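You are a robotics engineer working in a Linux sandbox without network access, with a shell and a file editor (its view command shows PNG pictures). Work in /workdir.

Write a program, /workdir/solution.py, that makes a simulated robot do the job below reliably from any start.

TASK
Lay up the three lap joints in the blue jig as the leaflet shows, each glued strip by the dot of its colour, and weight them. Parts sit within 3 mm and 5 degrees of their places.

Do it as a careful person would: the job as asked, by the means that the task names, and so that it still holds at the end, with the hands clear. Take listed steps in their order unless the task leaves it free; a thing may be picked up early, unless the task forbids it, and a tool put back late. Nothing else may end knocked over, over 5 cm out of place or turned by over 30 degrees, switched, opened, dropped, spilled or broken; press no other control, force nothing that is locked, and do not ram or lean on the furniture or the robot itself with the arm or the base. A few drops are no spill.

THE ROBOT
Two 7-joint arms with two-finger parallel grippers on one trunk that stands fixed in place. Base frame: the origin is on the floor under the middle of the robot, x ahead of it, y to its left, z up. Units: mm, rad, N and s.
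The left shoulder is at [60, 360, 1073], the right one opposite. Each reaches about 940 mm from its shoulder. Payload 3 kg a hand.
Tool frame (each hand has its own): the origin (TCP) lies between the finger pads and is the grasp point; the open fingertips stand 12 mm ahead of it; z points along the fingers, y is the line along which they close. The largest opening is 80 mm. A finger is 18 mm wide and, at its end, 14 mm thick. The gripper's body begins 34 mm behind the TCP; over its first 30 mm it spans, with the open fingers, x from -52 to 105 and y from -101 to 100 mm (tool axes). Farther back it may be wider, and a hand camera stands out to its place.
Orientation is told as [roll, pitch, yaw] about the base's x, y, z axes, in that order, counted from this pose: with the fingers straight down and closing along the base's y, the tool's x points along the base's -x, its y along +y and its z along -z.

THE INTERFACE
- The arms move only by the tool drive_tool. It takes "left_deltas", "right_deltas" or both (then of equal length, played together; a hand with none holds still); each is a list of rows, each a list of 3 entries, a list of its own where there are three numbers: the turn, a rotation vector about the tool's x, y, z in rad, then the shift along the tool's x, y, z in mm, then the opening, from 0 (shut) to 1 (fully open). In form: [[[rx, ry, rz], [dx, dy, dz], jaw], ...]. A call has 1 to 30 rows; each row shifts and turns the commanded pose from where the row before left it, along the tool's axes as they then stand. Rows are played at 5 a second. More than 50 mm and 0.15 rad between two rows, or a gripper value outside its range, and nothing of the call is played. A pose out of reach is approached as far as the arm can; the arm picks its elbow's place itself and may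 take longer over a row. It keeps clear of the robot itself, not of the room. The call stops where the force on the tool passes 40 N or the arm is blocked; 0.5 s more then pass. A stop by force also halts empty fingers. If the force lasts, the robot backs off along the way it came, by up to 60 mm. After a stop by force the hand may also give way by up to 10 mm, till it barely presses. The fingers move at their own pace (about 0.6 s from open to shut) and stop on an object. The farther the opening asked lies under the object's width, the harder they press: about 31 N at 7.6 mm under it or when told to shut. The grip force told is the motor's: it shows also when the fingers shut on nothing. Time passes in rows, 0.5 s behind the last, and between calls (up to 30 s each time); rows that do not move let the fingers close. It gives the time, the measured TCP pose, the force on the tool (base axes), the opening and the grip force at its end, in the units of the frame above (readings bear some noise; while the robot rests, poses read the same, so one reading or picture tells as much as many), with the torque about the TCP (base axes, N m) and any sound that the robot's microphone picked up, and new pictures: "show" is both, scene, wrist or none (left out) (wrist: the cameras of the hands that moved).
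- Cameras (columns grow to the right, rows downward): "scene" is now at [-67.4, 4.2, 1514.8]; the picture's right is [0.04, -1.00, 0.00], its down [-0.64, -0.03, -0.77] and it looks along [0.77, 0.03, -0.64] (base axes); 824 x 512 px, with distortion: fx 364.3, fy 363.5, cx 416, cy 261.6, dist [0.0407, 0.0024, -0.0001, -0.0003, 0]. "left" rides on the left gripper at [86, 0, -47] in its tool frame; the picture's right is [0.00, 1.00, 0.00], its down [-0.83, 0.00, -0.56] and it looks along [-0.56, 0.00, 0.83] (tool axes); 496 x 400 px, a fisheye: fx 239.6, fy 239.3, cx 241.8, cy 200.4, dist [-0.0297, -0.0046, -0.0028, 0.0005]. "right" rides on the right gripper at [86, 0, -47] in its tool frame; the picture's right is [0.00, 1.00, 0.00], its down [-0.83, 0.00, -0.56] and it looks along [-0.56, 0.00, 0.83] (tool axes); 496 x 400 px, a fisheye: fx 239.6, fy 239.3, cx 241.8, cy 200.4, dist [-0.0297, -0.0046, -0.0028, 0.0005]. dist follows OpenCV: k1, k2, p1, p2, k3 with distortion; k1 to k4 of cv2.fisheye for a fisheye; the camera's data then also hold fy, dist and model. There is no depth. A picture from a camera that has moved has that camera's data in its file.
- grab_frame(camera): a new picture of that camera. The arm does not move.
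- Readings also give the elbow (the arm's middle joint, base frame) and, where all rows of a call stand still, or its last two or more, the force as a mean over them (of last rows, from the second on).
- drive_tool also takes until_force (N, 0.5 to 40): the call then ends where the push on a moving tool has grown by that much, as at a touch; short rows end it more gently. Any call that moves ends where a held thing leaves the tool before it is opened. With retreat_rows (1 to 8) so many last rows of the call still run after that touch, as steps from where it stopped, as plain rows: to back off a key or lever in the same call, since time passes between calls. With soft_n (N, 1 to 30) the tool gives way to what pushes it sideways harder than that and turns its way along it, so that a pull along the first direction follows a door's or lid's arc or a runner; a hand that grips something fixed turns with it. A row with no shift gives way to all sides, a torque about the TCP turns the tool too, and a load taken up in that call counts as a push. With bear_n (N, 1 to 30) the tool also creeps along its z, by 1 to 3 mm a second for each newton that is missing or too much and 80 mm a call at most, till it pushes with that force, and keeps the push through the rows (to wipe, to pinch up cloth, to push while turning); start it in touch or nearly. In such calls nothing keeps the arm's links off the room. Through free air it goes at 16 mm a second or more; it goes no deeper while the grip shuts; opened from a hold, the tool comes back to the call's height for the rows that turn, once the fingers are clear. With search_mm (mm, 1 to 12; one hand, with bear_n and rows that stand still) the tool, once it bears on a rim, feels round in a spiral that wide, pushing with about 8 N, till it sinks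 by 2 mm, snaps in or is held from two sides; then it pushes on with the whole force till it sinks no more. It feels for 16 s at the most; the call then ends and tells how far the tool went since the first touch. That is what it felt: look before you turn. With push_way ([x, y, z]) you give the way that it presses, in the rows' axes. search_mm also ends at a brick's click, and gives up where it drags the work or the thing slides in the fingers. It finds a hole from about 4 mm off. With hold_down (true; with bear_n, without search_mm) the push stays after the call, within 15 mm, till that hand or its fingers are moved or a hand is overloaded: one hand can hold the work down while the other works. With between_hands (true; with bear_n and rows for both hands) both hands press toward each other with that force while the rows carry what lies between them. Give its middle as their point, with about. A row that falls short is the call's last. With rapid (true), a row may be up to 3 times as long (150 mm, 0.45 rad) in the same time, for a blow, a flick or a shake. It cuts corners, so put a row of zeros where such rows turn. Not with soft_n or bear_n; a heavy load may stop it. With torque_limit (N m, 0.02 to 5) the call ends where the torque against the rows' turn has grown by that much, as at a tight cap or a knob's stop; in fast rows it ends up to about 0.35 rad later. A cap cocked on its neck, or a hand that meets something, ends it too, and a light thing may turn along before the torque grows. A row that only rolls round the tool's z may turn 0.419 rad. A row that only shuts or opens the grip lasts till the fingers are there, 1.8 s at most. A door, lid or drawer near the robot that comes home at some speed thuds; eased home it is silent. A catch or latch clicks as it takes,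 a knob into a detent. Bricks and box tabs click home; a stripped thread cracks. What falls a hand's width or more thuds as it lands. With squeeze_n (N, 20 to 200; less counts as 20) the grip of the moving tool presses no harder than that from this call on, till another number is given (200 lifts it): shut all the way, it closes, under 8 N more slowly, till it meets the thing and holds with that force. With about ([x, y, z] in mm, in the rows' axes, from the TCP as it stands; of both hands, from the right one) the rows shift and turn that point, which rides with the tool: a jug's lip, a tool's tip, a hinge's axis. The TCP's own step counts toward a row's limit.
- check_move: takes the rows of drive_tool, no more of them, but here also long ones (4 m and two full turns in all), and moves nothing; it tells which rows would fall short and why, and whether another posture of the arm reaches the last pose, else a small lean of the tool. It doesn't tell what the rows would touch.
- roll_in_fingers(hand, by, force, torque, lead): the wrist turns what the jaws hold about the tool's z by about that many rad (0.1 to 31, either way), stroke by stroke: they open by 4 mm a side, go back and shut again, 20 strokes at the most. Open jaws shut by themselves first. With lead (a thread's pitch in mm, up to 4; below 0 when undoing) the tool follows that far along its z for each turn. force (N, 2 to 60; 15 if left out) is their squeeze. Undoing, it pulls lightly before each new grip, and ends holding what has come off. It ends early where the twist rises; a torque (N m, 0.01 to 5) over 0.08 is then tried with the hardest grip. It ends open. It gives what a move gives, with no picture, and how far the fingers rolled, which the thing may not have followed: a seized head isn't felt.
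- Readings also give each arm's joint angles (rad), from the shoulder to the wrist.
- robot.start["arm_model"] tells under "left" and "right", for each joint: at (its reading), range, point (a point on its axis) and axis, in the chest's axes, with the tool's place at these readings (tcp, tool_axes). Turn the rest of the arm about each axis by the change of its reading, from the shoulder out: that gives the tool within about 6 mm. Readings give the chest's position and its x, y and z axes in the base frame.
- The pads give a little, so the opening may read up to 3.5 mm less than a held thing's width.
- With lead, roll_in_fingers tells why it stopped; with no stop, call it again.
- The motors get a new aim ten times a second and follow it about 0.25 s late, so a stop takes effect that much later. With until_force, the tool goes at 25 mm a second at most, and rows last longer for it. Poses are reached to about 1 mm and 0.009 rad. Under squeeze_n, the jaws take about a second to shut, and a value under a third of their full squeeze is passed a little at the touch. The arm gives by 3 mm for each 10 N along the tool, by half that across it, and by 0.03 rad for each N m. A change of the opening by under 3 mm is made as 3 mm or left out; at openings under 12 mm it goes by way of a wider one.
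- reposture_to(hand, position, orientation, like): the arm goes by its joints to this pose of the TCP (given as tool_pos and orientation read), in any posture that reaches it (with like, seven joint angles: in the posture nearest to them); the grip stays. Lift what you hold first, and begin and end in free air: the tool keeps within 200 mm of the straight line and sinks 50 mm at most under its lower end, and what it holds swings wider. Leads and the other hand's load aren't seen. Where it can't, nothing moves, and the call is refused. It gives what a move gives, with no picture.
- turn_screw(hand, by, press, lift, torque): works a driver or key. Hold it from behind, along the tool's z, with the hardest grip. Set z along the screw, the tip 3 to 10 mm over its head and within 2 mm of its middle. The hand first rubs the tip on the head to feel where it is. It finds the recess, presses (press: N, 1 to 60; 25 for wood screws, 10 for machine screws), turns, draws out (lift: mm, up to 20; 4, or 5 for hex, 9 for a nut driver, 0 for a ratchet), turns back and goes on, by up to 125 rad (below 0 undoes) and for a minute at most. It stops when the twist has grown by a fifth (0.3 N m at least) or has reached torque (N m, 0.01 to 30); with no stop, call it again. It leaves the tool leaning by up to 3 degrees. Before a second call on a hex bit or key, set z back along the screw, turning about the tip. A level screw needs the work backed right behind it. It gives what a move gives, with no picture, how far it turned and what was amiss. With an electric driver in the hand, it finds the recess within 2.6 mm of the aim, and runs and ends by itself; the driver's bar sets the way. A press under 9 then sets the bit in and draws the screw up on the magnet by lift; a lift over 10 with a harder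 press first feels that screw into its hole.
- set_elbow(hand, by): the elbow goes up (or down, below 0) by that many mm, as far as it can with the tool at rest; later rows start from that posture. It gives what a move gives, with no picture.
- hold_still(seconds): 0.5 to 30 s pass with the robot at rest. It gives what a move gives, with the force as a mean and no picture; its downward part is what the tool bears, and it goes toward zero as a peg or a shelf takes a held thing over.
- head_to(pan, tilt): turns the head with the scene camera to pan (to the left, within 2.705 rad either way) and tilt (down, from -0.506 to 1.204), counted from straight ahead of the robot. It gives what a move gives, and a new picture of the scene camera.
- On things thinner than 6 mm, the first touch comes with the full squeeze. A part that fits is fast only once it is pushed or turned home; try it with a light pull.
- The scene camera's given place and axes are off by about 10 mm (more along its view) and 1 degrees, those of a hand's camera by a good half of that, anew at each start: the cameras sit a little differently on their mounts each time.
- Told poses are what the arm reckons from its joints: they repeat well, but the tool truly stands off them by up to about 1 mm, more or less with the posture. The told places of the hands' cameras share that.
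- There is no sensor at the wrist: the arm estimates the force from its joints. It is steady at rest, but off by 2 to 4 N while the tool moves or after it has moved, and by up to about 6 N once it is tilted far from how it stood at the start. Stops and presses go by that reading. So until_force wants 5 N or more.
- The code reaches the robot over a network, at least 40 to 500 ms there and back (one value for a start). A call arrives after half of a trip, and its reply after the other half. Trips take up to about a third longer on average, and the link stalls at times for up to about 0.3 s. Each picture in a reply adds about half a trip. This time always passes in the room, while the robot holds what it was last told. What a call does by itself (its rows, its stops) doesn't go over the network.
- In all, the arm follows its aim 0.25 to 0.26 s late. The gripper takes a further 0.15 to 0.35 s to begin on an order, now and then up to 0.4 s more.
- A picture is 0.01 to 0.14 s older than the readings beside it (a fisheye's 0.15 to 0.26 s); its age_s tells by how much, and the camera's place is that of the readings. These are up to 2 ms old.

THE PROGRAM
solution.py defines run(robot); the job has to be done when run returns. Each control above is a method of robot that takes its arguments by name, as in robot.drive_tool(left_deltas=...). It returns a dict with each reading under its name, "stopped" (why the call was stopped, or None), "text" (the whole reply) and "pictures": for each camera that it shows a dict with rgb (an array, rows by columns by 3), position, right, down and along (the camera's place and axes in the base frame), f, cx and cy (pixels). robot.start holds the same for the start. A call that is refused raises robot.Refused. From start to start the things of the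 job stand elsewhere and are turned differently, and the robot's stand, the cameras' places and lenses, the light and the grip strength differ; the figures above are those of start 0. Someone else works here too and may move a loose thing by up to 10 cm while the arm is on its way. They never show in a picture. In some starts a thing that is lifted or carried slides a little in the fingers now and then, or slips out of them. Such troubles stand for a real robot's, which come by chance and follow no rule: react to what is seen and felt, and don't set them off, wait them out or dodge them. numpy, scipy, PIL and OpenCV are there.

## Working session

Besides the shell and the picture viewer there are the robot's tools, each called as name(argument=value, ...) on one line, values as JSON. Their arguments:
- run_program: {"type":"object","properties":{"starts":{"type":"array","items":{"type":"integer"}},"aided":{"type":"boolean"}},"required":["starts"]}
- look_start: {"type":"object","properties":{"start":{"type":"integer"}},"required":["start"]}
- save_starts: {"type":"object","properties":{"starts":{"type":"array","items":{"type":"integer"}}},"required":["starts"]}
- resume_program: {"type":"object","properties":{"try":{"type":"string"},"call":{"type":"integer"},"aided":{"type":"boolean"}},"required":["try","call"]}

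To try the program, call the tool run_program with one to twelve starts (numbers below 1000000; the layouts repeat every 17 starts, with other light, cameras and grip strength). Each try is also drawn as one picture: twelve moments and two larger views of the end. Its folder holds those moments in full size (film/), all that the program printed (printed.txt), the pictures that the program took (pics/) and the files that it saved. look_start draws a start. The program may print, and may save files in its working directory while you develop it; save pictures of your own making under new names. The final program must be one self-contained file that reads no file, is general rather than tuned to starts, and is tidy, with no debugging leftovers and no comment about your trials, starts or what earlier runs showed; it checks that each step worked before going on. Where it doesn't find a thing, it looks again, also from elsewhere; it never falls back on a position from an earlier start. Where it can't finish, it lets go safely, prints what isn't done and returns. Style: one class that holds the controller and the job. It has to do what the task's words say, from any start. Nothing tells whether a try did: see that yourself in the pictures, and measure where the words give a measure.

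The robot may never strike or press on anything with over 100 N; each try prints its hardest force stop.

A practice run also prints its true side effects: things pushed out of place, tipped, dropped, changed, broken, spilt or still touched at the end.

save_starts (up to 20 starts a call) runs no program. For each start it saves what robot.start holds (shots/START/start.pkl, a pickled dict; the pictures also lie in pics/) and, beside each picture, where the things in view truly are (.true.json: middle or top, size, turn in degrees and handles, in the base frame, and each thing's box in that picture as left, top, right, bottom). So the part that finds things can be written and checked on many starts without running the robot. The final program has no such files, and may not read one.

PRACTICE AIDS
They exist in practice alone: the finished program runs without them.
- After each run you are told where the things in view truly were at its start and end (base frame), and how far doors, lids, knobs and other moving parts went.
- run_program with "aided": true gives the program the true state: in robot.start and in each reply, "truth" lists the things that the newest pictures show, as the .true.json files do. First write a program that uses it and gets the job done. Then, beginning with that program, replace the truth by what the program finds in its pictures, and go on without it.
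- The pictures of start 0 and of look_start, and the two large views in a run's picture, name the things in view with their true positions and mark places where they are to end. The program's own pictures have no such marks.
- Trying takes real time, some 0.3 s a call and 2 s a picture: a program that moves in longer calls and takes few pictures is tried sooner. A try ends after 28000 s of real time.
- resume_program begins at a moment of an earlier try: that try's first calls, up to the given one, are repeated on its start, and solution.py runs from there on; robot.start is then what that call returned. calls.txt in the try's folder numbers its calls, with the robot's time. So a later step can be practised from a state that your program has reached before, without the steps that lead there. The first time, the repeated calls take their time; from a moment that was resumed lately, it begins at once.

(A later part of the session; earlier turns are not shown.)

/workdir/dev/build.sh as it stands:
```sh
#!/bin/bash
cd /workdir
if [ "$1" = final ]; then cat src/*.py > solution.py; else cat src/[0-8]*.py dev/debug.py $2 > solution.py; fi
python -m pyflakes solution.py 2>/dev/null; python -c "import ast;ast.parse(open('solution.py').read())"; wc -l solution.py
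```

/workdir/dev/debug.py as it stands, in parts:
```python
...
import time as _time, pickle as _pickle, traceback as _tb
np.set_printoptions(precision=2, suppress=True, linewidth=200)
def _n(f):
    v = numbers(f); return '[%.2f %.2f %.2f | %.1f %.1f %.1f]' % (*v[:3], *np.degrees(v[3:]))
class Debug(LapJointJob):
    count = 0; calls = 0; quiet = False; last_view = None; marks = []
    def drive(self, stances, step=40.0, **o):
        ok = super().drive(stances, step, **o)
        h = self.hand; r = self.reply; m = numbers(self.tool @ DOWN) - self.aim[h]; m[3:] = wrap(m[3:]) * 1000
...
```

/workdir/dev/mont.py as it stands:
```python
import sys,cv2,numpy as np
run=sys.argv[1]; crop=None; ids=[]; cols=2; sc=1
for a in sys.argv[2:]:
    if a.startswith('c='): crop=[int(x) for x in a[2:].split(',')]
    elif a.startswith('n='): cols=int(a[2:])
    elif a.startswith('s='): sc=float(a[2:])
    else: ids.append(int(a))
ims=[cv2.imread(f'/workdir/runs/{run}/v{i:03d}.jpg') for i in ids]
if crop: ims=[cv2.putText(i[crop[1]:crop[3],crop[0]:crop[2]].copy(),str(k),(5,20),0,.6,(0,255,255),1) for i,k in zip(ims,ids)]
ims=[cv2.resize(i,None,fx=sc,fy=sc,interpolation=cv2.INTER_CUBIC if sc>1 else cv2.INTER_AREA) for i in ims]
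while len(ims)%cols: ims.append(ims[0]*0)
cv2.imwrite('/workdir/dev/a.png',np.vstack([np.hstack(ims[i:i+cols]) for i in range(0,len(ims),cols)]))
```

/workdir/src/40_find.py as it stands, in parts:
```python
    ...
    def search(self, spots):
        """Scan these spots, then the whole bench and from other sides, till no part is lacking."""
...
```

View /workdir/runs/010_start7/film.png

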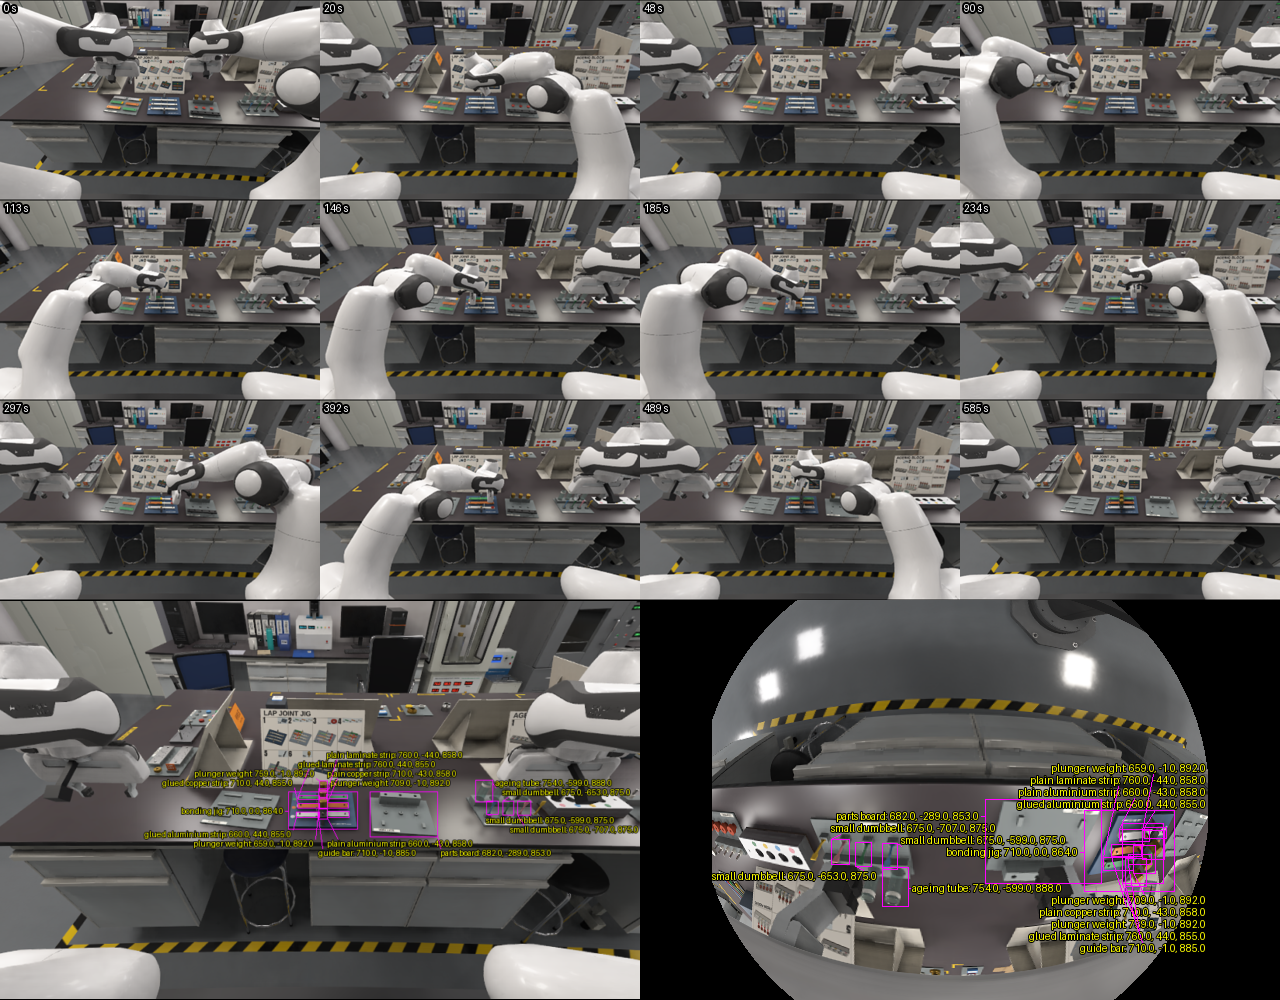

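```bash
cd /workdir && cat > dev/brief.py <<'EOF'
import sys,re
for run in sys.argv[1:]:
    print('#####',run)
    L=open(f'/workdir/runs/{run}/printed.txt').read().split('\n')
    out=''
    for i,l in enumerate(L):
        if l.startswith('== LAY'): out+='\n'+l[7:]+':'
        elif l.startswith('  TAKE') and 'FAILED' not in l:
            m=re.search(r'TAKE (\w)\w+ cost (\S+) grip \[(\S+) \S+ \S+ \| (\S+) (\S+) (\S+)\]',l); out+=f' {m[1]} c{m[2]} o{float(m[3]):.0f} r{float(m[4]):.0f} p{float(m[5]):.0f} y{float(m[6]):.0f} |'
        elif 'FAILED' in l: out+=' TAKEFAIL'
        elif 'misfit' in l: out+=' '+l.split()[1]
        elif 'NOT THERE' in l:
            out+=' STOP@'+re.search(r'\[\S+ \S+ (\S+)',l)[1][:-1]+('(REACH)' if 'REACH' in l else '')
        elif 'fit ' in l and 'sup' in l and float(re.search(r'sup (\S+)',l)[1])<0.7:
            out+=' <%s %s %s>'%(l.split()[0],l.split()[2],re.search(r'sup (\S+)',l)[1])
        elif l.startswith('  detect'): out+=' SCAN'
        elif l.startswith('  calibrated'): out+=' cal'+re.search(r'res (\S+)',l)[1]
        elif l.startswith('!!'): out+=' '+l
        elif l and not l.startswith(' '): out+='\n'+l
        if 'ound' in l and 'heard' in l: out+=' SOUND'
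    print(out)
EOF
python dev/brief.py 010_start7; ls runs/010_start7/film
```

```text
##### 010_start7
 cal0.16 SCAN cal0.19 SCAN
glued green strip: l c2.9 o14 r0 p-0 y180 | 0.20 0.55
glued orange strip: l c2.9 o14 r0 p-0 y180 | 0.62 0.06
glued silver strip: l c2.8 o14 r0 p-0 y180 | 0.76 0.54 0.74
disc of the green joint: r c4.2 o0 r0 p-0 y0 | 0.87 0.55 0.30
disc of the orange joint: r c4.6 o0 r0 p-0 y0 | 0.97 0.41 0.66
disc of the silver joint: r c6.9 o-1 r0 p-10 y0 | 1.01 0.52 STOP@862.5 0.39
plain green strip: r c10.8 o22 r0 p-20 y180 | 0.66 1.21
plain orange strip: l c4.8 o14 r0 p-0 y0 | 0.51 <v64 jig 0.62> 0.79
plain silver strip: l c2.9 o14 r0 p-0 y0 | 0.57 <v70 jig 0.58> 0.90
guide bar: r c2.6 o0 r0 p-0 y0 | 0.47 STOP@889.4 0.47
weight on the green joint: r c1.3 o-0 r0 p-5 y0 | 0.27 0.38
weight on the orange joint: r c0.2 o0 r0 p-0 y0 | 0.91 0.25 STOP@913.9 0.77
weight on the silver joint: r c0.2 o0 r0 p-0 y0 | <v93 whole 0.64> <v94 whole 0.61> 0.25 1.57
The three lap joints are laid up and weighted.
00_0s.png
01_20s.png
02_48s.png
03_90s.png
04_113s.png
05_146s.png
06_185s.png
07_234s.png
08_297s.png
09_392s.png
10_489s.png
11_585s.png
```

```bash
cd /workdir && python - <<'EOF'
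s=open('dev/debug.py').read()
s=s.replace("np.set_printoptions(precision=2, suppress=True, linewidth=200)\n","""np.set_printoptions(precision=2, suppress=True, linewidth=200)
import builtins as _b
_log = open('log.txt', 'w')
def print(*a):
    _b.print(*a, file=_log, flush=True)
    if not str(a[0]).startswith((' ', '==')): _b.print(*a)
""")
open('dev/debug.py','w').write(s)
s=open('dev/brief.py').read().replace('printed.txt','log.txt'); open('dev/brief.py','w').write(s)
EOF
dev/build.sh
```

```text
1074 solution.py
```

run_program(starts=[2,3,4,5,10,12], aided=true)

```text
start 2: the program ran to its end; ended at 535 s after 274 calls; force stops 0; side effects: none; picture: runs/011_start2/film.png
truly, at the start (base frame, mm): bonding jig middle [704.0, -164.0, 864.0], turned -172.0 degrees; glued aluminium strip middle [763.0, 86.0, 847.0], turned -92.0 degrees; spacer disc middle [699.0, -373.0, 847.0], turned -83.0 degrees; plain aluminium strip middle [766.0, 206.0, 847.0], turned -92.0 degrees; plunger weight middle [765.0, -364.0, 873.0], turned -83.0 degrees; glued copper strip middle [651.0, 209.0, 847.0], turned -92.0 degrees; spacer disc middle [706.0, -427.0, 847.0], turned -83.0 degrees; plain copper strip middle [705.0, 88.0, 847.0], turned -92.0 degrees; plunger weight middle [772.0, -419.0, 873.0], turned -83.0 degrees; glued laminate strip middle [709.0, 207.0, 847.0], turned -92.0 degrees; spacer disc middle [713.0, -482.0, 847.0], turned -83.0 degrees; plain laminate strip middle [647.0, 89.0, 847.0], turned -92.0 degrees; plunger weight middle [779.0, -474.0, 873.0], turned -83.0 degrees; guide bar middle [647.0, -435.0, 851.0], turned -83.0 degrees; parts board middle [702.0, -428.0, 853.0], turned -83.0 degrees
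truly, at the end (base frame, mm): bonding jig middle [704.0, -164.0, 864.0], turned -173.0 degrees; glued aluminium strip middle [740.0, -109.0, 855.0], turned -172.0 degrees; plain aluminium strip middle [654.0, -121.0, 858.0], turned -173.0 degrees; plunger weight middle [710.0, -215.0, 892.0], turned -75.0 degrees; glued copper strip middle [747.0, -158.0, 855.0], turned -172.0 degrees; spacer disc middle [617.0, -125.0, 855.0], turned -81.0 degrees; plain copper strip middle [660.0, -169.0, 858.0], turned -173.0 degrees; plunger weight middle [704.0, -165.0, 892.0], turned -69.0 degrees; glued laminate strip middle [753.0, -207.0, 855.0], turned -173.0 degrees; spacer disc middle [629.0, -224.0, 855.0], turned -124.0 degrees; plain laminate strip middle [667.0, -219.0, 858.0], turned -172.0 degrees; plunger weight middle [698.0, -116.0, 892.0], turned -51.0 degrees; guide bar middle [704.0, -165.0, 885.0], turned 97.0 degrees; parts board middle [702.0, -428.0, 853.0], turned -83.0 degrees; small dumbbell middle [675.0, -749.0, 875.0], turned -90.0 degrees
truly, parts that move: second island drawer slides from 0 (shut) to 360 (open) mm: 0 at the start, 0 to 0 on the way, 0 at the end
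The three lap joints are laid up and weighted.

start 3: the program ran to its end; ended at 440 s after 195 calls; force stops 0; side effects: lj aluminium up is still touched; picture: runs/011_start3/film.png
truly, at the start (base frame, mm): bonding jig middle [710.0, -150.0, 864.0], turned -90.0 degrees; glued aluminium strip middle [764.0, 78.0, 847.0], turned -94.0 degrees; spacer disc middle [739.0, -409.0, 847.0], turned -102.0 degrees; plain aluminium strip middle [772.0, 198.0, 847.0], turned -94.0 degrees; plunger weight middle [804.0, -423.0, 873.0], turned -102.0 degrees; glued copper strip middle [656.0, 205.0, 847.0], turned -94.0 degrees; spacer disc middle [727.0, -463.0, 847.0], turned -102.0 degrees; plain copper strip middle [706.0, 82.0, 847.0], turned -94.0 degrees; plunger weight middle [792.0, -477.0, 873.0], turned -102.0 degrees; glued laminate strip middle [714.0, 202.0, 847.0], turned -94.0 degrees; spacer disc middle [716.0, -517.0, 847.0], turned -102.0 degrees; plain laminate strip middle [648.0, 86.0, 847.0], turned -94.0 degrees; plunger weight middle [780.0, -531.0, 873.0], turned -102.0 degrees; guide bar middle [669.0, -450.0, 851.0], turned -102.0 degrees; parts board middle [704.0, 142.0, 838.0], turned -94.0 degrees; parts board middle [724.0, -462.0, 853.0], turned -102.0 degrees
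truly, at the end (base frame, mm): bonding jig middle [710.0, -150.0, 864.0], turned -90.0 degrees; glued aluminium strip middle [660.0, -106.0, 855.0], turned -90.0 degrees; plain aluminium strip middle [659.0, -193.0, 874.0], turned -89.0 degrees; plunger weight middle [804.0, -423.0, 873.0], turned -102.0 degrees; glued copper strip middle [710.0, -106.0, 855.0], turned -90.0 degrees; spacer disc middle [660.0, -232.0, 855.0], turned -19.0 degrees; plain copper strip middle [710.0, -194.0, 858.0], turned -90.0 degrees; plunger weight middle [792.0, -477.0, 873.0], turned -102.0 degrees; glued laminate strip middle [760.0, -106.0, 855.0], turned -90.0 degrees; spacer disc middle [760.0, -232.0, 855.0], turned -37.0 degrees; plain laminate strip middle [760.0, -194.0, 858.0], turned -90.0 degrees; plunger weight middle [780.0, -531.0, 873.0], turned -102.0 degrees; guide bar middle [669.0, -450.0, 851.0], turned -102.0 degrees; second island drawer middle [732.0, -330.0, 659.0], slid to 0.0 (shut 0.0, open 360.0); parts board middle [724.0, -462.0, 853.0], turned -102.0 degrees; leaflet middle [973.0, -171.0, 963.0], turned -86.0 degrees
truly, parts that move: second island drawer slides from 0 (shut) to 360 (open) mm: 0 at the start, 0 to 0 on the way, 0 at the end
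Stopped: the plain silver strip could not be placed.
Not done: plain silver strip, guide bar, weight on the green joint, weight on the orange joint, weight on the silver joint

start 4: the program ran to its end; ended at 368 s after 197 calls; force stops 0; side effects: lj aluminium up is still touched; picture: runs/011_start4/film.png
truly, at the start (base frame, mm): bonding jig middle [760.0, -100.0, 864.0], turned -90.0 degrees; glued aluminium strip middle [786.0, 119.0, 847.0], turned -88.0 degrees; spacer disc middle [765.0, -310.0, 847.0], turned -90.0 degrees; plain aluminium strip middle [782.0, 239.0, 847.0], turned -88.0 degrees; plunger weight middle [831.0, -310.0, 873.0], turned -90.0 degrees; glued copper strip middle [667.0, 235.0, 847.0], turned -88.0 degrees; spacer disc middle [764.0, -365.0, 847.0], turned -90.0 degrees; plain copper strip middle [728.0, 117.0, 847.0], turned -88.0 degrees; plunger weight middle [830.0, -365.0, 873.0], turned -90.0 degrees; glued laminate strip middle [724.0, 237.0, 847.0], turned -88.0 degrees; spacer disc middle [764.0, -420.0, 847.0], turned -90.0 degrees; plain laminate strip middle [670.0, 115.0, 847.0], turned -88.0 degrees; plunger weight middle [830.0, -420.0, 873.0], turned -90.0 degrees; guide bar middle [704.0, -365.0, 851.0], turned -90.0 degrees; parts board middle [720.0, 177.0, 838.0], turned -88.0 degrees
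truly, at the end (base frame, mm): bonding jig middle [760.0, -100.0, 864.0], turned -90.0 degrees; glued aluminium strip middle [710.0, -56.0, 855.0], turned -90.0 degrees; spacer disc middle [810.0, -182.0, 855.0], turned 31.0 degrees; plain aluminium strip middle [710.0, -143.0, 869.0], turned -90.0 degrees; plunger weight middle [831.0, -310.0, 873.0], turned -90.0 degrees; glued copper strip middle [760.0, -56.0, 855.0], turned -90.0 degrees; spacer disc middle [710.0, -182.0, 855.0], turned -18.0 degrees; plain copper strip middle [761.0, -144.0, 858.0], turned -90.0 degrees; plunger weight middle [830.0, -365.0, 873.0], turned -90.0 degrees; glued laminate strip middle [810.0, -56.0, 855.0], turned -90.0 degrees; plain laminate strip middle [810.0, -143.0, 858.0], turned -90.0 degrees; plunger weight middle [830.0, -420.0, 873.0], turned -90.0 degrees; guide bar middle [704.0, -365.0, 851.0], turned -90.0 degrees; parts board middle [760.0, -365.0, 853.0], turned -90.0 degrees; second island drawer middle [782.0, -280.0, 659.0], slid to 0.0 (shut 0.0, open 360.0); leaflet middle [1023.0, -159.0, 963.0], turned -93.0 degrees
truly, parts that move: second island drawer slides from 0 (shut) to 360 (open) mm: 0 at the start, 0 to 0 on the way, 0 at the end
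Stopped: the plain silver strip could not be placed.
Not done: plain silver strip, guide bar, weight on the green joint, weight on the orange joint, weight on the silver joint

start 5: the program ran to its end; ended at 486 s after 254 calls; force stops 0; side effects: lj weight2 is still touched; picture: runs/011_start5/film.png
truly, at the start (base frame, mm): bonding jig middle [760.0, 50.0, 864.0], turned -90.0 degrees; glued aluminium strip middle [803.0, 268.0, 847.0], turned -87.0 degrees; spacer disc middle [763.0, -143.0, 847.0], turned -91.0 degrees; plain aluminium strip middle [796.0, 388.0, 847.0], turned -87.0 degrees; plunger weight middle [829.0, -145.0, 873.0], turned -91.0 degrees; glued copper strip middle [680.0, 381.0, 847.0], turned -87.0 degrees; spacer disc middle [762.0, -198.0, 847.0], turned -91.0 degrees; plain copper strip middle [745.0, 265.0, 847.0], turned -87.0 degrees; plunger weight middle [828.0, -200.0, 873.0], turned -91.0 degrees; glued laminate strip middle [738.0, 385.0, 847.0], turned -87.0 degrees; spacer disc middle [761.0, -253.0, 847.0], turned -91.0 degrees; plain laminate strip middle [687.0, 261.0, 847.0], turned -87.0 degrees; plunger weight middle [826.0, -255.0, 873.0], turned -91.0 degrees; guide bar middle [702.0, -197.0, 851.0], turned -91.0 degrees; parts board middle [736.0, 324.0, 838.0], turned -87.0 degrees; parts board middle [758.0, -198.0, 853.0], turned -91.0 degrees
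truly, at the end (base frame, mm): bonding jig middle [760.0, 50.0, 864.0], turned -90.0 degrees; glued aluminium strip middle [710.0, 94.0, 855.0], turned -90.0 degrees; plain aluminium strip middle [710.0, 7.0, 858.0], turned -90.0 degrees; plunger weight middle [829.0, -145.0, 873.0], turned -91.0 degrees; glued copper strip middle [760.0, 94.0, 855.0], turned -90.0 degrees; plain copper strip middle [760.0, 7.0, 858.0], turned -90.0 degrees; plunger weight middle [828.0, -200.0, 873.0], turned -91.0 degrees; glued laminate strip middle [810.0, 94.0, 855.0], turned -90.0 degrees; plain laminate strip middle [810.0, 6.0, 858.0], turned -90.0 degrees; plunger weight middle [809.0, 51.0, 951.0], turned -146.0 degrees; guide bar middle [760.0, 50.0, 885.0], turned -180.0 degrees; leaflet middle [1005.0, 140.0, 963.0], turned -91.0 degrees; parts board middle [758.0, -198.0, 853.0], turned -91.0 degrees; parts board middle [736.0, 324.0, 838.0], turned -87.0 degrees; second island drawer middle [782.0, -130.0, 659.0], slid to 0.0 (shut 0.0, open 360.0)
truly, parts that move: second island drawer slides from 0 (shut) to 360 (open) mm: 0 at the start, 0 to 0 on the way, 0 at the end
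Stopped: the weight on the green joint could not be placed.
Not done: weight on the green joint, weight on the orange joint, weight on the silver joint

start 10: the program ran to its end; ended at 84 s after 29 calls; force stops 0; side effects: none; picture: runs/011_start10/film.png
truly, at the start (base frame, mm): bonding jig middle [760.0, 50.0, 864.0], turned -90.0 degrees; glued aluminium strip middle [820.0, 298.0, 847.0], turned -94.0 degrees; spacer disc middle [746.0, -182.0, 847.0], turned -69.0 degrees; plain aluminium strip middle [828.0, 417.0, 847.0], turned -94.0 degrees; plunger weight middle [808.0, -158.0, 873.0], turned -69.0 degrees; glued copper strip middle [713.0, 426.0, 847.0], turned -94.0 degrees; spacer disc middle [766.0, -233.0, 847.0], turned -69.0 degrees; plain copper strip middle [762.0, 302.0, 847.0], turned -94.0 degrees; plunger weight middle [827.0, -210.0, 873.0], turned -69.0 degrees; glued laminate strip middle [771.0, 422.0, 847.0], turned -94.0 degrees; spacer disc middle [785.0, -285.0, 847.0], turned -69.0 degrees; plain laminate strip middle [704.0, 306.0, 847.0], turned -94.0 degrees; plunger weight middle [847.0, -261.0, 873.0], turned -69.0 degrees; guide bar middle [710.0, -255.0, 851.0], turned -69.0 degrees; parts board middle [760.0, 362.0, 838.0], turned -94.0 degrees; parts board middle [762.0, -235.0, 853.0], turned -69.0 degrees
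truly, at the end (base frame, mm): bonding jig middle [760.0, 50.0, 864.0], turned -90.0 degrees; glued aluminium strip middle [820.0, 298.0, 847.0], turned -94.0 degrees; spacer disc middle [746.0, -182.0, 847.0], turned -69.0 degrees; plain aluminium strip middle [828.0, 417.0, 847.0], turned -94.0 degrees; plunger weight middle [808.0, -158.0, 873.0], turned -69.0 degrees; glued copper strip middle [713.0, 426.0, 847.0], turned -94.0 degrees; spacer disc middle [766.0, -233.0, 847.0], turned -69.0 degrees; plain copper strip middle [762.0, 302.0, 847.0], turned -94.0 degrees; plunger weight middle [827.0, -210.0, 873.0], turned -69.0 degrees; glued laminate strip middle [771.0, 422.0, 847.0], turned -94.0 degrees; spacer disc middle [785.0, -285.0, 847.0], turned -69.0 degrees; plain laminate strip middle [704.0, 306.0, 847.0], turned -94.0 degrees; plunger weight middle [847.0, -261.0, 873.0], turned -69.0 degrees; guide bar middle [710.0, -255.0, 851.0], turned -69.0 degrees; small dumbbell middle [725.0, -549.0, 875.0], turned -90.0 degrees; small dumbbell middle [725.0, -603.0, 875.0], turned -90.0 degrees
Stopped: the colours of the jig's dots could not be read.
Not done: everything

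start 12: the program ran to its end; ended at 535 s after 295 calls; force stops 0; side effects: none; picture: runs/011_start12/film.png
truly, at the start (base frame, mm): bonding jig middle [760.0, 0.0, 864.0], turned -90.0 degrees; glued aluminium strip middle [841.0, 219.0, 847.0], turned -88.0 degrees; spacer disc middle [750.0, -253.0, 847.0], turned -92.0 degrees; plain aluminium strip middle [837.0, 338.0, 847.0], turned -88.0 degrees; plunger weight middle [816.0, -255.0, 873.0], turned -92.0 degrees; glued copper strip middle [721.0, 335.0, 847.0], turned -88.0 degrees; spacer disc middle [748.0, -308.0, 847.0], turned -92.0 degrees; plain copper strip middle [783.0, 217.0, 847.0], turned -88.0 degrees; plunger weight middle [814.0, -310.0, 873.0], turned -92.0 degrees; glued laminate strip middle [779.0, 337.0, 847.0], turned -88.0 degrees; spacer disc middle [747.0, -363.0, 847.0], turned -92.0 degrees; plain laminate strip middle [725.0, 215.0, 847.0], turned -88.0 degrees; plunger weight middle [813.0, -365.0, 873.0], turned -92.0 degrees; guide bar middle [688.0, -306.0, 851.0], turned -92.0 degrees; parts board middle [775.0, 277.0, 838.0], turned -88.0 degrees; parts board middle [744.0, -308.0, 853.0], turned -92.0 degrees
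truly, at the end (base frame, mm): bonding jig middle [760.0, 0.0, 864.0], turned -90.0 degrees; glued aluminium strip middle [710.0, 44.0, 855.0], turned -90.0 degrees; plain aluminium strip middle [710.0, -43.0, 858.0], turned -90.0 degrees; plunger weight middle [709.0, -1.0, 892.0], turned -104.0 degrees; glued copper strip middle [760.0, 44.0, 855.0], turned -90.0 degrees; plain copper strip middle [760.0, -43.0, 858.0], turned -90.0 degrees; plunger weight middle [760.0, 0.0, 892.0], turned -92.0 degrees; glued laminate strip middle [810.0, 44.0, 855.0], turned -90.0 degrees; spacer disc middle [810.0, -82.0, 855.0], turned -50.0 degrees; plain laminate strip middle [810.0, -44.0, 858.0], turned -90.0 degrees; plunger weight middle [810.0, -1.0, 892.0], turned -110.0 degrees; guide bar middle [760.0, -1.0, 885.0], turned -180.0 degrees; small dumbbell middle [725.0, -599.0, 875.0], turned -90.0 degrees; small dumbbell middle [725.0, -653.0, 875.0], turned -90.0 degrees
truly, parts that move: second island drawer slides from 0 (shut) to 360 (open) mm: 0 at the start, 0 to 0 on the way, 0 at the end
The three lap joints are laid up and weighted.
```

```bash
cd /workdir && python dev/brief.py $(ls runs | grep ^011)
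```

```text
##### 011_start10
 cal0.20 SCAN cal0.28 SCAN
Stopped: the colours of the jig's dots could not be read.
Not done: everything
##### 011_start12
 cal0.22 SCAN cal0.15 SCAN
glued green strip: SCAN l c8.9 o30 r0 p-10 y180 | 1.13 0.62 STOP@859.8 1.40
glued orange strip: l c2.3 o14 r0 p-0 y180 | 0.71 0.76
glued silver strip: l c5.2 o14 r0 p-0 y180 | 0.39 0.98
disc of the green joint: r c9.2 o-1 r0 p-10 y0 | 0.99 0.51 0.76
disc of the orange joint: r c2.6 o0 r0 p-0 y0 | 0.42 0.44
disc of the silver joint: r c6.8 o-1 r0 p-10 y0 | 0.22 0.77
plain green strip: r c22.6 o26 r3 p35 y0 | 0.62 0.79
plain orange strip: l c10.4 o-6 r0 p-10 y0 | 0.45 <v64 jig 0.69> 1.37
plain silver strip: l c2.3 o14 r0 p-0 y0 | 1.64 1.14 0.57 <v72 jig 0.57> 1.01
guide bar: r c3.8 o0 r0 p-5 y0 | <v75 bar 0.66> <v76 bar 0.66> <v77 bar 0.69> 0.91 <v78 bar 0.69> 1.09 <v79 bar 0.64> 0.64 STOP@901.1 <v80 bar 0.69> 2.34 <v81 bar 0.69> 0.43 0.70
weight on the green joint: r c6.0 o-0 r0 p-15 y0 | 0.73 1.21
weight on the orange joint: r c1.4 o-0 r0 p-5 y0 | 0.97 3.04 0.79 3.08 STOP@914.2 0.75
weight on the silver joint: r c0.2 o0 r0 p-0 y0 | 0.31 STOP@913.3 2.39
The three lap joints are laid up and weighted.
##### 011_start2
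 cal0.16 SCAN cal0.18 SCAN
glued green strip: r c27.7 o2 r-5 p-25 y0 | 1.00 0.74 STOP@865.5 1.16
glued orange strip: r c9.7 o2 r0 p-15 y0 | 0.31 0.32
glued silver strip: l c14.2 o6 r0 p20 y180 | 0.38 0.57
disc of the green joint: r c4.3 o0 r0 p-0 y0 | 0.13 0.35
disc of the orange joint: r c4.6 o0 r0 p-0 y0 | 0.44 0.22
disc of the silver joint: r c6.9 o-1 r0 p-10 y0 | 0.12 STOP@860.5 0.23
plain green strip: r c2.3 o14 r0 p-0 y180 | 0.19 0.50
plain orange strip: r c2.3 o14 r0 p-0 y180 | 0.36 STOP@862.5 0.64
plain silver strip: l c5.3 o14 r0 p-0 y180 | 0.38 0.59
guide bar: r c3.4 o0 r0 p-0 y0 | <v71 bar 0.65> <v72 bar 0.67> 0.53 STOP@888.6 0.75
weight on the green joint: r c0.0 o0 r0 p-0 y0 | 0.30 0.68
weight on the orange joint: r c0.0 o0 r0 p-0 y0 | 0.81 0.88 0.55 0.63
weight on the silver joint: r c0.0 o0 r0 p-0 y0 | <v90 whole 0.67> 0.20 0.54
The three lap joints are laid up and weighted.
##### 011_start3
 cal0.17 SCAN cal0.20 SCAN
glued green strip: l c13.0 o14 r0 p35 y0 | 0.50 0.53
glued orange strip: l c3.8 o14 r0 p-5 y180 | 0.59 0.54
glued silver strip: l c2.4 o14 r0 p-0 y180 | 1.27 0.39 0.65
disc of the green joint: r c6.2 o0 r0 p-0 y0 | 0.37 0.46
disc of the orange joint: r c5.9 o-1 r0 p-5 y0 | 0.33 STOP@861.7 0.57
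disc of the silver joint: r c6.8 o-1 r0 p-10 y0 | 1.02 0.02 0.68
plain green strip: r c2.2 o14 r0 p-0 y180 | 0.45 0.25
plain orange strip: r c2.2 o14 r0 p-0 y180 | 1.33 <v62 strip 0.68> 0.88 0.19 1.19
plain silver strip: l c11.2 o-2 r0 p-15 y0 | <v68 jig 0.00>
Stopped: the plain silver strip could not be placed.
Not done: plain silver strip, guide bar, weight on the green joint, weight on the orange joint, weight on the silver joint
##### 011_start4
 cal0.26 SCAN cal0.29 SCAN
glued green strip: l c21.0 o30 r0 p35 y0 | 1.13 0.54 0.12
glued orange strip: l c6.7 o30 r0 p-10 y180 | 0.77 0.77 0.80 0.43 0.70
glued silver strip: l c2.2 o14 r0 p-0 y180 | 0.31 1.20
disc of the green joint: r c6.6 o0 r0 p-0 y0 | 0.50 0.44
disc of the orange joint: r c3.5 o-1 r0 p-5 y0 | 0.36 0.57
disc of the silver joint: r c6.8 o-1 r0 p-10 y0 | 0.25 0.75
plain green strip: r c2.3 o14 r0 p-0 y180 | <v57 strip 0.61> 0.25 0.91
plain orange strip: r c8.5 o18 r0 p-10 y180 | 0.61 1.18
plain silver strip: l c12.9 o-6 r0 p-10 y0 | <v69 jig 0.00>
Stopped: the plain silver strip could not be placed.
Not done: plain silver strip, guide bar, weight on the green joint, weight on the orange joint, weight on the silver joint
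##### 011_start5
 cal0.17 SCAN cal0.18 SCAN
glued green strip: l c4.7 o26 r0 p-5 y180 | 0.51 1.21
glued orange strip: l c2.4 o14 r0 p-0 y180 | 0.48 0.93
glued silver strip: l c2.3 o14 r0 p-0 y180 | 0.56 1.00
disc of the green joint: r c14.3 o-1 r-3 p-10 y0 | 0.66 0.82
disc of the orange joint: r c4.6 o0 r0 p-0 y0 | 0.50 0.47
disc of the silver joint: r c6.9 o-1 r0 p-10 y0 | 0.64 STOP@863.7 0.49
plain green strip: l c17.6 o14 r0 p30 y180 | 1.29 0.23 0.60
plain orange strip: l c3.7 o14 r0 p-5 y0 | 0.95 0.46 STOP@870.7 1.06 0.92 <v64 strip 0.66> 0.59 STOP@870.3 <v65 strip 0.67> 3.20 <v66 strip 0.65> 0.56 <v67 jig 0.68> 1.09
plain silver strip: l c2.3 o14 r0 p-0 y0 | 0.61 STOP@871.5 1.80 0.71 STOP@871.5 3.29 1.24 0.77 0.64 STOP@863.7 <v79 jig 0.52> 1.50
guide bar: r c5.6 o0 r0 p-10 y0 | 1.09 0.66 0.38
weight on the green joint: r c10.4 o0 r0 p25 y0 | <v89 whole 0.53>
Stopped: the weight on the green joint could not be placed.
Not done: weight on the green joint, weight on the orange joint, weight on the silver joint
```

```bash
cd /workdir && python dev/mont.py 011_start10 1 2 3 7 8 9 n=3 s=0.55 && cp dev/a.png dev/b.png && python - <<'EOF'
import cv2,numpy as np
ims=[cv2.imread(f'/workdir/runs/{r}/v{i:03d}.jpg') for r,i in (('011_start3',68),('011_start4',69),('011_start5',89),('011_start5',62))]
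ims=[cv2.resize(i,None,fx=.8,fy=.8,interpolation=cv2.INTER_AREA) for i in ims]
cv2.imwrite('/workdir/dev/a.png',np.vstack([np.hstack(ims[:2]),np.hstack(ims[2:])]))
EOF
awk '/LAY plain orange/{c=1} /LAY guide/{c=0} c' runs/011_start5/log.txt | cut -c1-170
```

```text
== LAY plain orange strip
  TAKE left cost 3.7 grip [14.00 0.00 4.94 | 0.0 -5.0 0.0] spins 0 0 part [744.81 264.94 848.19 | 0.0 0.0 -86.4]
   t327.9 l [744.70 252.50 932.50 | -0.2 -5.1 -86.7] miss [-1.   1.5  0.8 -3.  -1.7 -4.2] F [1.2, -1.1, 0.9] w 34.1 sp 114  
    v56 fit strip [745.12 264.31 847.39 | -0.0 -0.0 -86.6] d [0.65 0.27 -0.80 | -0.0 -0.0 -0.2] sup 1.00 [1. 1. 1. 1. 1.]
   t331.9 l [745.00 249.70 873.70 | -0.2 -5.1 -86.5] miss [-1.7  0.7 -0.  -4.  -1.7 -1.2] F [0.3, -1.7, 1.9] w 34.1 sp 117  
    v57 fit strip [745.01 264.27 847.30 | -0.0 -0.3 -86.6] d [0.04 -0.11 -0.09 | -0.0 -0.3 0.0] sup 1.00 [1. 1. 1. 1. 1.]
   t334.0 l [746.40 249.70 863.40 | -0.2 -5.1 -86.5] miss [-1.3  0.7  0.7 -4.  -1.7 -1.2] F [0.1, -0.3, 1.3] w 34.1 sp 115  
   t335.9 l [745.40 250.70 851.60 | -0.2 -5.1 -86.5] miss [-1.3  0.7 -0.1 -4.  -1.7 -1.2] F [-0.2, -1.4, 1.3] w 34.1 sp 116  
   t337.1 l [745.40 250.90 852.00 | -0.2 -5.0 -86.5] miss [-1.3  0.9  0.3 -4.   0.3 -1.2] F [-0.4, -1.1, 1.2] w 23.9 sp 116  
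   t339.2 l [745.00 251.00 892.10 | -0.2 -5.1 -86.5] miss [-1.7  1.   0.4 -4.  -1.7 -1.2] F [-0.9, -1.1, 0.7] w 23.9 sp 116  
  taken
   t342.6 l [758.30 -5.00 930.60 | 0.1 -5.1 -89.7] miss [-1.3  1.5  1.   2.  -1.7  2.4] F [0.1, -1.0, -0.6] w 23.9 sp 26  
      truth plain copper strip [758.0, 9.0, 925.0] -90.0 0 [924.0, 927.0]
    v58 fit strip [757.71 8.39 926.54 | 0.1 -0.7 -90.1] d [0.16 -0.52 0.87 | -0.2 -0.6 -0.4] sup 0.94 [1.  0.9 1.  1.  0.9]
    v58 fit jig [759.56 50.77 854.93 | 0.0 0.1 -89.9] d [-0.30 0.17 -0.19 | 0.0 0.1 -0.1] sup 0.90 7
   t346.3 l [760.60 -7.10 878.80 | -0.3 -4.7 -89.6] miss [-1.   0.4  0.2 -5.  -3.5  3.4] F [-0.9, -0.8, -0.6] w 23.9 sp 23  
      truth plain copper strip [760.0, 7.0, 875.0] -90.0 1 [873.0, 876.0]
    v59 fit strip [759.85 6.45 875.47 | -0.5 -0.2 -90.1] d [-0.07 -0.64 0.99 | -0.2 -0.5 -0.5] sup 0.94 [0.8 1.  1.  1.  0.9]
    v59 fit jig [759.47 51.14 854.84 | -0.0 -0.0 -89.9] d [-0.37 -0.09 -0.09 | -0.0 -0.0 0.0] sup 0.95 5
   t348.2 l [760.20 -5.90 876.30 | 0.2 -4.7 -89.7] miss [-1.4  0.6  1.7 -5.7 -3.5  1.4] F [-0.4, -1.1, -0.2] w 23.9 sp 26  
      truth plain copper strip [760.0, 8.0, 871.0] -90.0 0 [870.0, 873.0]
    v60 fit strip [759.85 7.40 872.57 | 0.1 -0.2 -90.1] d [0.09 -0.39 0.90 | -0.1 -0.5 -0.4] sup 0.96 [0.9 0.9 1.  1.  1. ]
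    v60 fit jig [759.57 51.87 855.10 | 0.0 -0.0 -90.1] d [-0.72 0.10 0.26 | 0.0 -0.0 -0.1] sup 0.95 5
      misfit 0.95 [0.87 0.33 12.97 | 0.1 -0.2 -0.0]
   t350.1 l [760.60 -4.90 875.10 | 0.2 -4.7 -89.7] miss [-1.   0.6  1.5 -5.7 -3.5  1.4] F [-0.8, -1.2, -0.8] w 23.9 sp 26  
      truth plain copper strip [760.0, 9.0, 870.0] -90.0 0 [869.0, 872.0]
    v61 fit strip [760.04 8.33 871.20 | 0.0 -0.2 -90.1] d [0.15 -0.40 0.73 | -0.1 -0.5 -0.3] sup 0.95 [0.9 0.9 1.  1.  0.9]
    v61 fit jig [759.86 51.64 854.82 | 0.0 -0.0 -90.1] d [0.23 0.29 -0.28 | 0.0 -0.0 -0.1] sup 0.95 5
      misfit 0.46 [-0.30 0.30 11.88 | 0.0 -0.2 0.1]
   t353.2 l [761.40 -4.80 870.70 | 0.2 -4.7 -89.6] miss [0. 0. 0. 0. 0. 0.] F [0.0, 0.0, 1.0] w 23.9 sp 25 NOT THERE stopped in row 8 (left hand): the force on the tool c
   t354.3 l [761.10 -4.20 876.00 | 0.2 -4.7 -89.7] miss [-0.3  0.6 -0.7  0.   0.  -1. ] F [0.0, -1.4, -0.1] w 23.9 sp 26  
      truth plain copper strip [761.0, 10.0, 871.0] -90.0 0 [870.0, 873.0]
    v62 fit strip [760.58 9.19 872.25 | -0.0 -0.6 -90.1] d [-0.01 -0.45 0.88 | -0.2 -0.9 -0.5] sup 0.96 [0.9 1.  1.  1.  0.9]
    v62 fit jig [759.76 51.83 854.98 | 0.0 0.0 -90.1] d [-0.19 -0.09 0.16 | 0.0 0.0 0.1] sup 1.00 5
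      misfit 1.06 [0.54 0.87 12.77 | -0.0 -0.6 -0.1]
   t356.1 l [759.10 -4.20 876.80 | 0.2 -4.2 -89.6] miss [-1.3  0.6  0.1 -1.   0.3  0. ] F [-0.2, -1.4, 0.3] w 23.9 sp 27  
      truth plain copper strip [759.0, 10.0, 872.0] -90.0 0 [871.0, 873.0]
    v63 fit strip [758.85 9.24 872.99 | -0.0 -0.2 -90.1] d [-0.12 -0.39 0.70 | -0.3 -1.0 -0.5] sup 0.94 [0.9 0.9 1.  1.  0.9]
    v63 fit jig [759.58 51.85 855.05 | 0.0 -0.0 -90.0] d [-0.02 -0.18 0.07 | 0.0 -0.0 0.0] sup 0.95 5
      misfit 0.92 [0.52 -0.69 13.45 | -0.0 -0.2 -0.1]
   t358.0 l [760.20 -3.50 875.50 | 0.2 -4.2 -89.7] miss [-1.2  0.3 -0.2  0.   0.3 -1. ] F [0.1, -1.4, 0.2] w 23.9 sp 26  
      truth plain copper strip [760.0, 11.0, 871.0] -90.0 0 [870.0, 872.0]
    v64 fit strip [759.89 10.18 871.47 | 0.2 0.6 -89.9] d [-0.26 -0.25 0.38 | -0.0 -0.3 -0.2] sup 0.66 [0.9 1.  0.  1.  0.4]
    v64 fit jig [759.71 51.77 855.13 | 0.0 0.0 -90.0] d [0.08 0.13 0.08 | 0.0 0.0 0.1] sup 0.95 5
      misfit 0.59 [-0.51 0.18 11.84 | 0.2 0.6 0.1]
   t361.3 l [761.50 -4.00 870.30 | 0.2 -4.2 -89.6] miss [0. 0. 0. 0. 0. 0.] F [0.3, 0.1, 1.3] w 23.9 sp 25 NOT THERE stopped in row 8 (left hand): the force on the tool c
   t362.4 l [760.70 -3.50 877.00 | 0.2 -4.2 -89.7] miss [-0.8  0.5 -0.3  0.   0.  -1. ] F [0.4, -1.3, 1.0] w 23.9 sp 26  
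      truth plain copper strip [761.0, 11.0, 872.0] -90.0 1 [870.0, 874.0]
    v65 fit strip [760.25 9.49 872.39 | 0.4 0.9 -89.8] d [0.34 -0.48 0.01 | 0.2 0.1 -0.2] sup 0.67 [0.9 0.9 0.  1.  0.5]
    v65 fit jig [759.61 51.56 854.88 | 0.0 0.0 -90.1] d [0.22 -0.11 -0.26 | 0.0 0.0 -0.1] sup 0.95 5
      misfit 3.20 [-3.04 0.69 13.01 | 0.4 0.9 0.3]
   t364.2 l [760.20 -6.00 877.80 | -0.3 -5.2 -89.6] miss [-0.3  1.   0.5 -0.3 -0.5  0. ] F [-0.5, -0.6, 1.1] w 23.9 sp 25  
      truth plain copper strip [760.0, 8.0, 873.0] -90.0 2 [870.0, 875.0]
    v66 fit strip [759.46 7.53 873.26 | -0.1 -0.5 -89.9] d [-0.39 -0.53 0.11 | 0.2 -0.2 -0.2] sup 0.65 [0.8 1.  0.  1.  0.4]
    v66 fit jig [759.72 52.19 855.12 | 0.0 -0.0 -90.0] d [-0.63 0.11 0.25 | 0.0 -0.0 0.1] sup 0.95 5
      misfit 0.56 [-0.44 -0.28 13.64 | -0.1 -0.5 0.1]
   t368.1 l [759.90 -7.20 863.70 | -0.1 -4.8 -89.7] miss [-0.6 -0.2  2.6  2.7  6.5 -2. ] F [0.1, -0.2, 4.8] w 23.9 sp 25  
   t369.4 l [759.50 -7.00 860.50 | -0.2 -5.2 -89.6] miss [-1.   0.  -0.6  0.7  0.5  0. ] F [0.5, -0.4, 0.8] w 33.8 sp 25  
   t371.2 l [759.70 -7.00 900.60 | -0.2 -5.3 -89.6] miss [-0.8  0.  -0.5  0.7 -1.5  0. ] F [0.0, -0.7, 0.7] w 33.8 sp 25  
    v67 fit jig [759.88 50.88 854.72 | 0.1 0.0 -90.1] d [1.31 0.16 -0.41 | 0.1 0.0 -0.1] sup 0.68 9
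    v67 fit strip [759.74 6.26 858.37 | 0.0 -0.9 -89.8] d [1.02 -0.10 -0.84 | 0.0 -0.9 0.2] sup 0.98 [1.  1.  1.  1.  0.9]
      misfit 1.09 [1.02 -0.10 -0.84 | 0.0 -0.9 0.2]
== LAY plain silver strip
  TAKE left cost 2.3 grip [14.00 0.00 4.20 | 0.0 -0.0 0.0] spins 0 0 part [794.92 388.24 849.36 | 0.0 0.0 -86.7]
   t375.2 l [795.20 373.60 930.00 | 0.1 -0.3 -86.7] miss [-0.5 -0.7  0.3  1.  -6.  -0.4] F [-0.5, -0.3, 0.7] w 33.8 sp 69  
    v68 fit strip [795.67 388.34 848.04 | -0.0 0.0 -86.6] d [0.95 -0.25 -1.32 | -0.0 0.0 0.1] sup 1.00 [1. 1. 1. 1. 1.]
   t379.0 l [796.40 374.20 873.50 | 0.1 -0.1 -86.7] miss [-0.3 -0.1 -0.2  2.  -2.  -0.4] F [0.0, -1.5, 0.2] w 33.8 sp 71  
    v69 fit strip [795.70 387.16 847.59 | 0.0 -0.2 -86.6] d [0.18 -0.04 -0.45 | 0.0 -0.2 -0.0] sup 1.00 [1. 1. 1. 1. 1.]
   t381.1 l [796.60 373.50 861.90 | 0.1 -0.1 -86.7] miss [-0.1  0.2 -0.8  2.  -2.  -0.4] F [-1.1, -1.4, 0.5] w 33.8 sp 71  
   t383.0 l [796.40 373.70 852.50 | 0.1 -0.1 -86.7] miss [-0.3  0.4 -0.2  2.  -2.  -0.4] F [-1.0, -0.6, 1.5] w 33.8 sp 71  
   t384.3 l [796.40 373.70 852.60 | 0.1 -0.1 -86.7] miss [-0.3  0.4 -0.1  2.  -2.  -0.4] F [-1.0, -0.7, 1.5] w 23.9 sp 71  
   t386.4 l [796.30 374.20 892.20 | 0.1 -0.1 -86.7] miss [-0.4  0.9 -0.5  2.  -2.  -0.4] F [-0.4, -0.8, 0.2] w 23.9 sp 71  
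  taken
   t390.6 l [709.50 -4.90 928.10 | 0.3 -0.0 -90.1] miss [-0.3  1.3 -0.7  5.   0.  -1.3] F [-1.0, 0.0, 2.3] w 23.9 sp 60  
      truth plain aluminium strip [709.0, 8.0, 922.0] -90.0 1 [921.0, 924.0]
    v70 fit strip [708.91 7.69 923.22 | -0.0 -0.9 -90.1] d [-0.21 -0.54 0.41 | -0.3 -0.9 0.1] sup 0.99 [1.  0.9 1.  1.  1. ]
    v70 fit jig [759.60 51.01 855.20 | 0.0 0.0 -89.9] d [-0.13 -0.29 0.48 | 0.0 0.0 0.1] sup 0.95 4
   t394.2 l [710.50 -5.90 881.20 | 0.2 1.0 -90.1] miss [-0.3  0.3 -0.6  3.  -0.5 -1.3] F [0.8, -1.6, 0.2] w 23.9 sp 60  
      truth plain aluminium strip [711.0, 9.0, 876.0] -90.0 2 [874.0, 878.0]
    v71 fit strip [710.26 8.15 876.72 | -0.1 0.4 -90.1] d [-0.49 -0.29 0.07 | -0.3 -0.6 -0.0] sup 1.00 [1. 1. 1. 1. 1.]
    v71 fit jig [759.73 51.58 855.25 | -0.0 0.0 -90.0] d [-0.57 0.13 0.05 | -0.0 0.0 -0.0] sup 0.87 2
   t396.0 l [710.90 -6.00 877.20 | 0.3 0.4 -90.1] miss [ 0.1  0.2 -0.6  5.  -1.7 -1.3] F [0.7, -1.1, 0.6] w 23.9 sp 61  
      truth plain aluminium strip [711.0, 9.0, 872.0] -90.0 1 [870.0, 873.0]
    v72 fit strip [710.04 8.09 872.34 | -0.1 -0.3 -90.1] d [-0.17 -0.81 0.14 | -0.3 -0.7 0.1] sup 1.00 [1. 1. 1. 1. 1.]
    v72 fit jig [759.49 51.59 855.38 | -0.0 -0.0 -89.9] d [-0.01 -0.24 0.13 | -0.0 -0.0 0.0] sup 0.86 2
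      misfit 0.61 [-0.15 0.51 12.46 | -0.1 -0.3 -0.1]
   t399.3 l [711.20 -6.00 871.50 | 0.4 0.2 -90.2] miss [0. 0. 0. 0. 0. 0.] F [0.0, -1.4, 1.0] w 23.9 sp 61 NOT THERE stopped in row 8 (left hand): the force on the tool c
   t400.4 l [710.80 -5.70 878.10 | 0.4 0.6 -90.2] miss [-0.4  0.3 -0.1  0.   8.   0. ] F [0.0, -1.6, 0.4] w 23.9 sp 61  
      truth plain aluminium strip [711.0, 9.0, 873.0] -90.0 1 [871.0, 875.0]
    v73 fit strip [710.11 7.86 873.19 | 0.1 -0.2 -90.1] d [-0.02 -0.67 0.03 | -0.3 -0.8 0.1] sup 0.99 [0.9 1.  1.  1.  1. ]
    v73 fit jig [759.66 51.66 855.27 | -0.0 0.0 -90.0] d [-0.07 0.17 -0.11 | -0.0 0.0 -0.1] sup 0.92 2
      misfit 1.80 [1.72 0.46 13.42 | 0.1 -0.2 -0.1]
   t402.2 l [710.80 -3.70 877.10 | 0.4 0.6 -90.2] miss [-0.4  0.3 -0.1  0.   8.   0. ] F [0.3, -1.3, 0.9] w 23.9 sp 62  
      truth plain aluminium strip [711.0, 11.0, 872.0] -90.0 1 [870.0, 874.0]
    v74 fit strip [710.02 9.75 872.53 | 0.1 -0.2 -90.1] d [0.09 -0.75 0.27 | -0.3 -0.8 0.1] sup 1.00 [1. 1. 1. 1. 1.]
    v74 fit jig [759.46 51.57 855.50 | -0.0 -0.0 -90.0] d [0.10 -0.19 0.22 | -0.0 -0.0 0.0] sup 0.86 2
      misfit 0.71 [-0.30 0.54 12.53 | 0.1 -0.2 -0.2]
   t405.6 l [711.50 -4.00 871.50 | 0.5 0.3 -90.2] miss [0. 0. 0. 0. 0. 0.] F [0.1, -1.2, 1.5] w 23.9 sp 62 NOT THERE stopped in row 8 (left hand): the force on the tool c
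   t406.7 l [710.50 -4.10 878.20 | 0.2 0.6 -90.2] miss [-1.  -0.1  0.1 -5.   6.   0. ] F [0.7, -0.6, 0.3] w 23.9 sp 61  
      truth plain aluminium strip [711.0, 11.0, 873.0] -90.0 1 [871.0, 875.0]
    v75 fit strip [709.87 9.80 873.47 | -0.1 -0.3 -90.2] d [-0.36 -0.70 0.20 | -0.4 -0.9 -0.0] sup 1.00 [1. 1. 1. 1. 1.]
    v75 fit jig [759.44 51.67 855.46 | -0.0 0.0 -90.0] d [-0.10 -0.02 -0.04 | -0.0 0.0 0.0] sup 0.94 2
      misfit 3.29 [-3.25 0.41 13.51 | -0.1 -0.3 -0.2]
   t408.5 l [710.80 -6.20 877.40 | 0.2 1.1 -90.2] miss [-0.7  0.8  0.3 -5.   5.3  0. ] F [0.1, -0.5, 0.5] w 23.9 sp 59  
      truth plain aluminium strip [711.0, 8.0, 872.0] -90.0 2 [870.0, 874.0]
    v76 fit strip [710.29 7.54 872.64 | -0.1 0.3 -90.2] d [-0.26 -0.58 -0.04 | -0.4 -0.8 -0.0] sup 1.00 [1. 1. 1. 1. 1.]
    v76 fit jig [759.73 51.65 855.36 | -0.0 0.0 -90.0] d [0.02 0.28 -0.10 | -0.0 0.0 0.0] sup 0.95 2
      misfit 1.24 [-1.02 0.54 12.77 | -0.1 0.3 -0.2]
   t410.4 l [710.50 -7.80 877.20 | 0.2 0.6 -90.2] miss [-1.   0.2  0.1 -6.   5.   0. ] F [-0.1, -0.6, 0.5] w 23.9 sp 60  
      truth plain aluminium strip [711.0, 7.0, 872.0] -90.0 1 [870.0, 874.0]
    v77 fit strip [710.15 5.87 872.55 | -0.1 -0.3 -90.1] d [-0.03 -0.41 0.30 | -0.3 -0.9 0.0] sup 0.98 [0.9 1.  1.  1.  1. ]
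    v77 fit jig [759.76 51.58 855.47 | 0.0 0.0 -90.0] d [0.07 0.03 0.11 | 0.0 0.0 -0.0] sup 1.00 2
      misfit 0.77 [0.59 0.37 12.57 | -0.1 -0.3 -0.2]
   t412.3 l [710.50 -7.00 877.00 | 0.2 1.1 -90.2] miss [-1.   0.  -0.1 -5.   5.3  0. ] F [-0.1, -1.0, 0.7] w 23.9 sp 59  
      truth plain aluminium strip [711.0, 8.0, 872.0] -90.0 2 [870.0, 874.0]
    v78 fit strip [710.15 6.73 872.48 | -0.1 0.2 -90.2] d [-0.26 -0.41 0.41 | -0.3 -0.9 0.0] sup 0.99 [0.9 1.  1.  1.  1. ]
    v78 fit jig [759.76 51.45 855.42 | -0.0 0.0 -90.0] d [0.14 0.01 -0.05 | -0.0 0.0 0.0] sup 0.86 2
      misfit 0.64 [-0.41 0.37 12.56 | -0.1 0.2 -0.2]
   t416.5 l [710.40 -7.60 863.70 | 0.2 0.8 -90.3] miss [0. 0. 0. 0. 0. 0.] F [1.0, -4.4, 1.9] w 23.9 sp 59 NOT THERE stopped in row 11 (left hand): the force on the tool 
   t417.6 l [710.50 -6.80 863.60 | 0.2 1.3 -90.3] miss [ 0.1  0.8 -0.1  1.   9.   0. ] F [0.7, -1.2, 1.5] w 34.1 sp 59  
   t419.4 l [710.40 -6.50 903.50 | 0.2 1.2 -90.3] miss [ 0.   1.1 -0.2  0.   7.   0. ] F [-0.5, -0.2, 0.4] w 34.1 sp 58  
    v79 fit jig [759.74 50.92 855.21 | -0.1 0.0 -90.0] d [0.52 -0.02 -0.21 | -0.1 0.0 -0.1] sup 0.52 6
    v79 fit strip [709.77 6.35 858.62 | 0.1 -0.6 -90.2] d [1.47 -0.02 -1.30 | 0.1 -0.6 -0.2] sup 0.96 [1.  1.  1.  1.  0.8]
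      misfit 1.50 [1.47 -0.02 -1.30 | 0.1 -0.6 -0.2]
```

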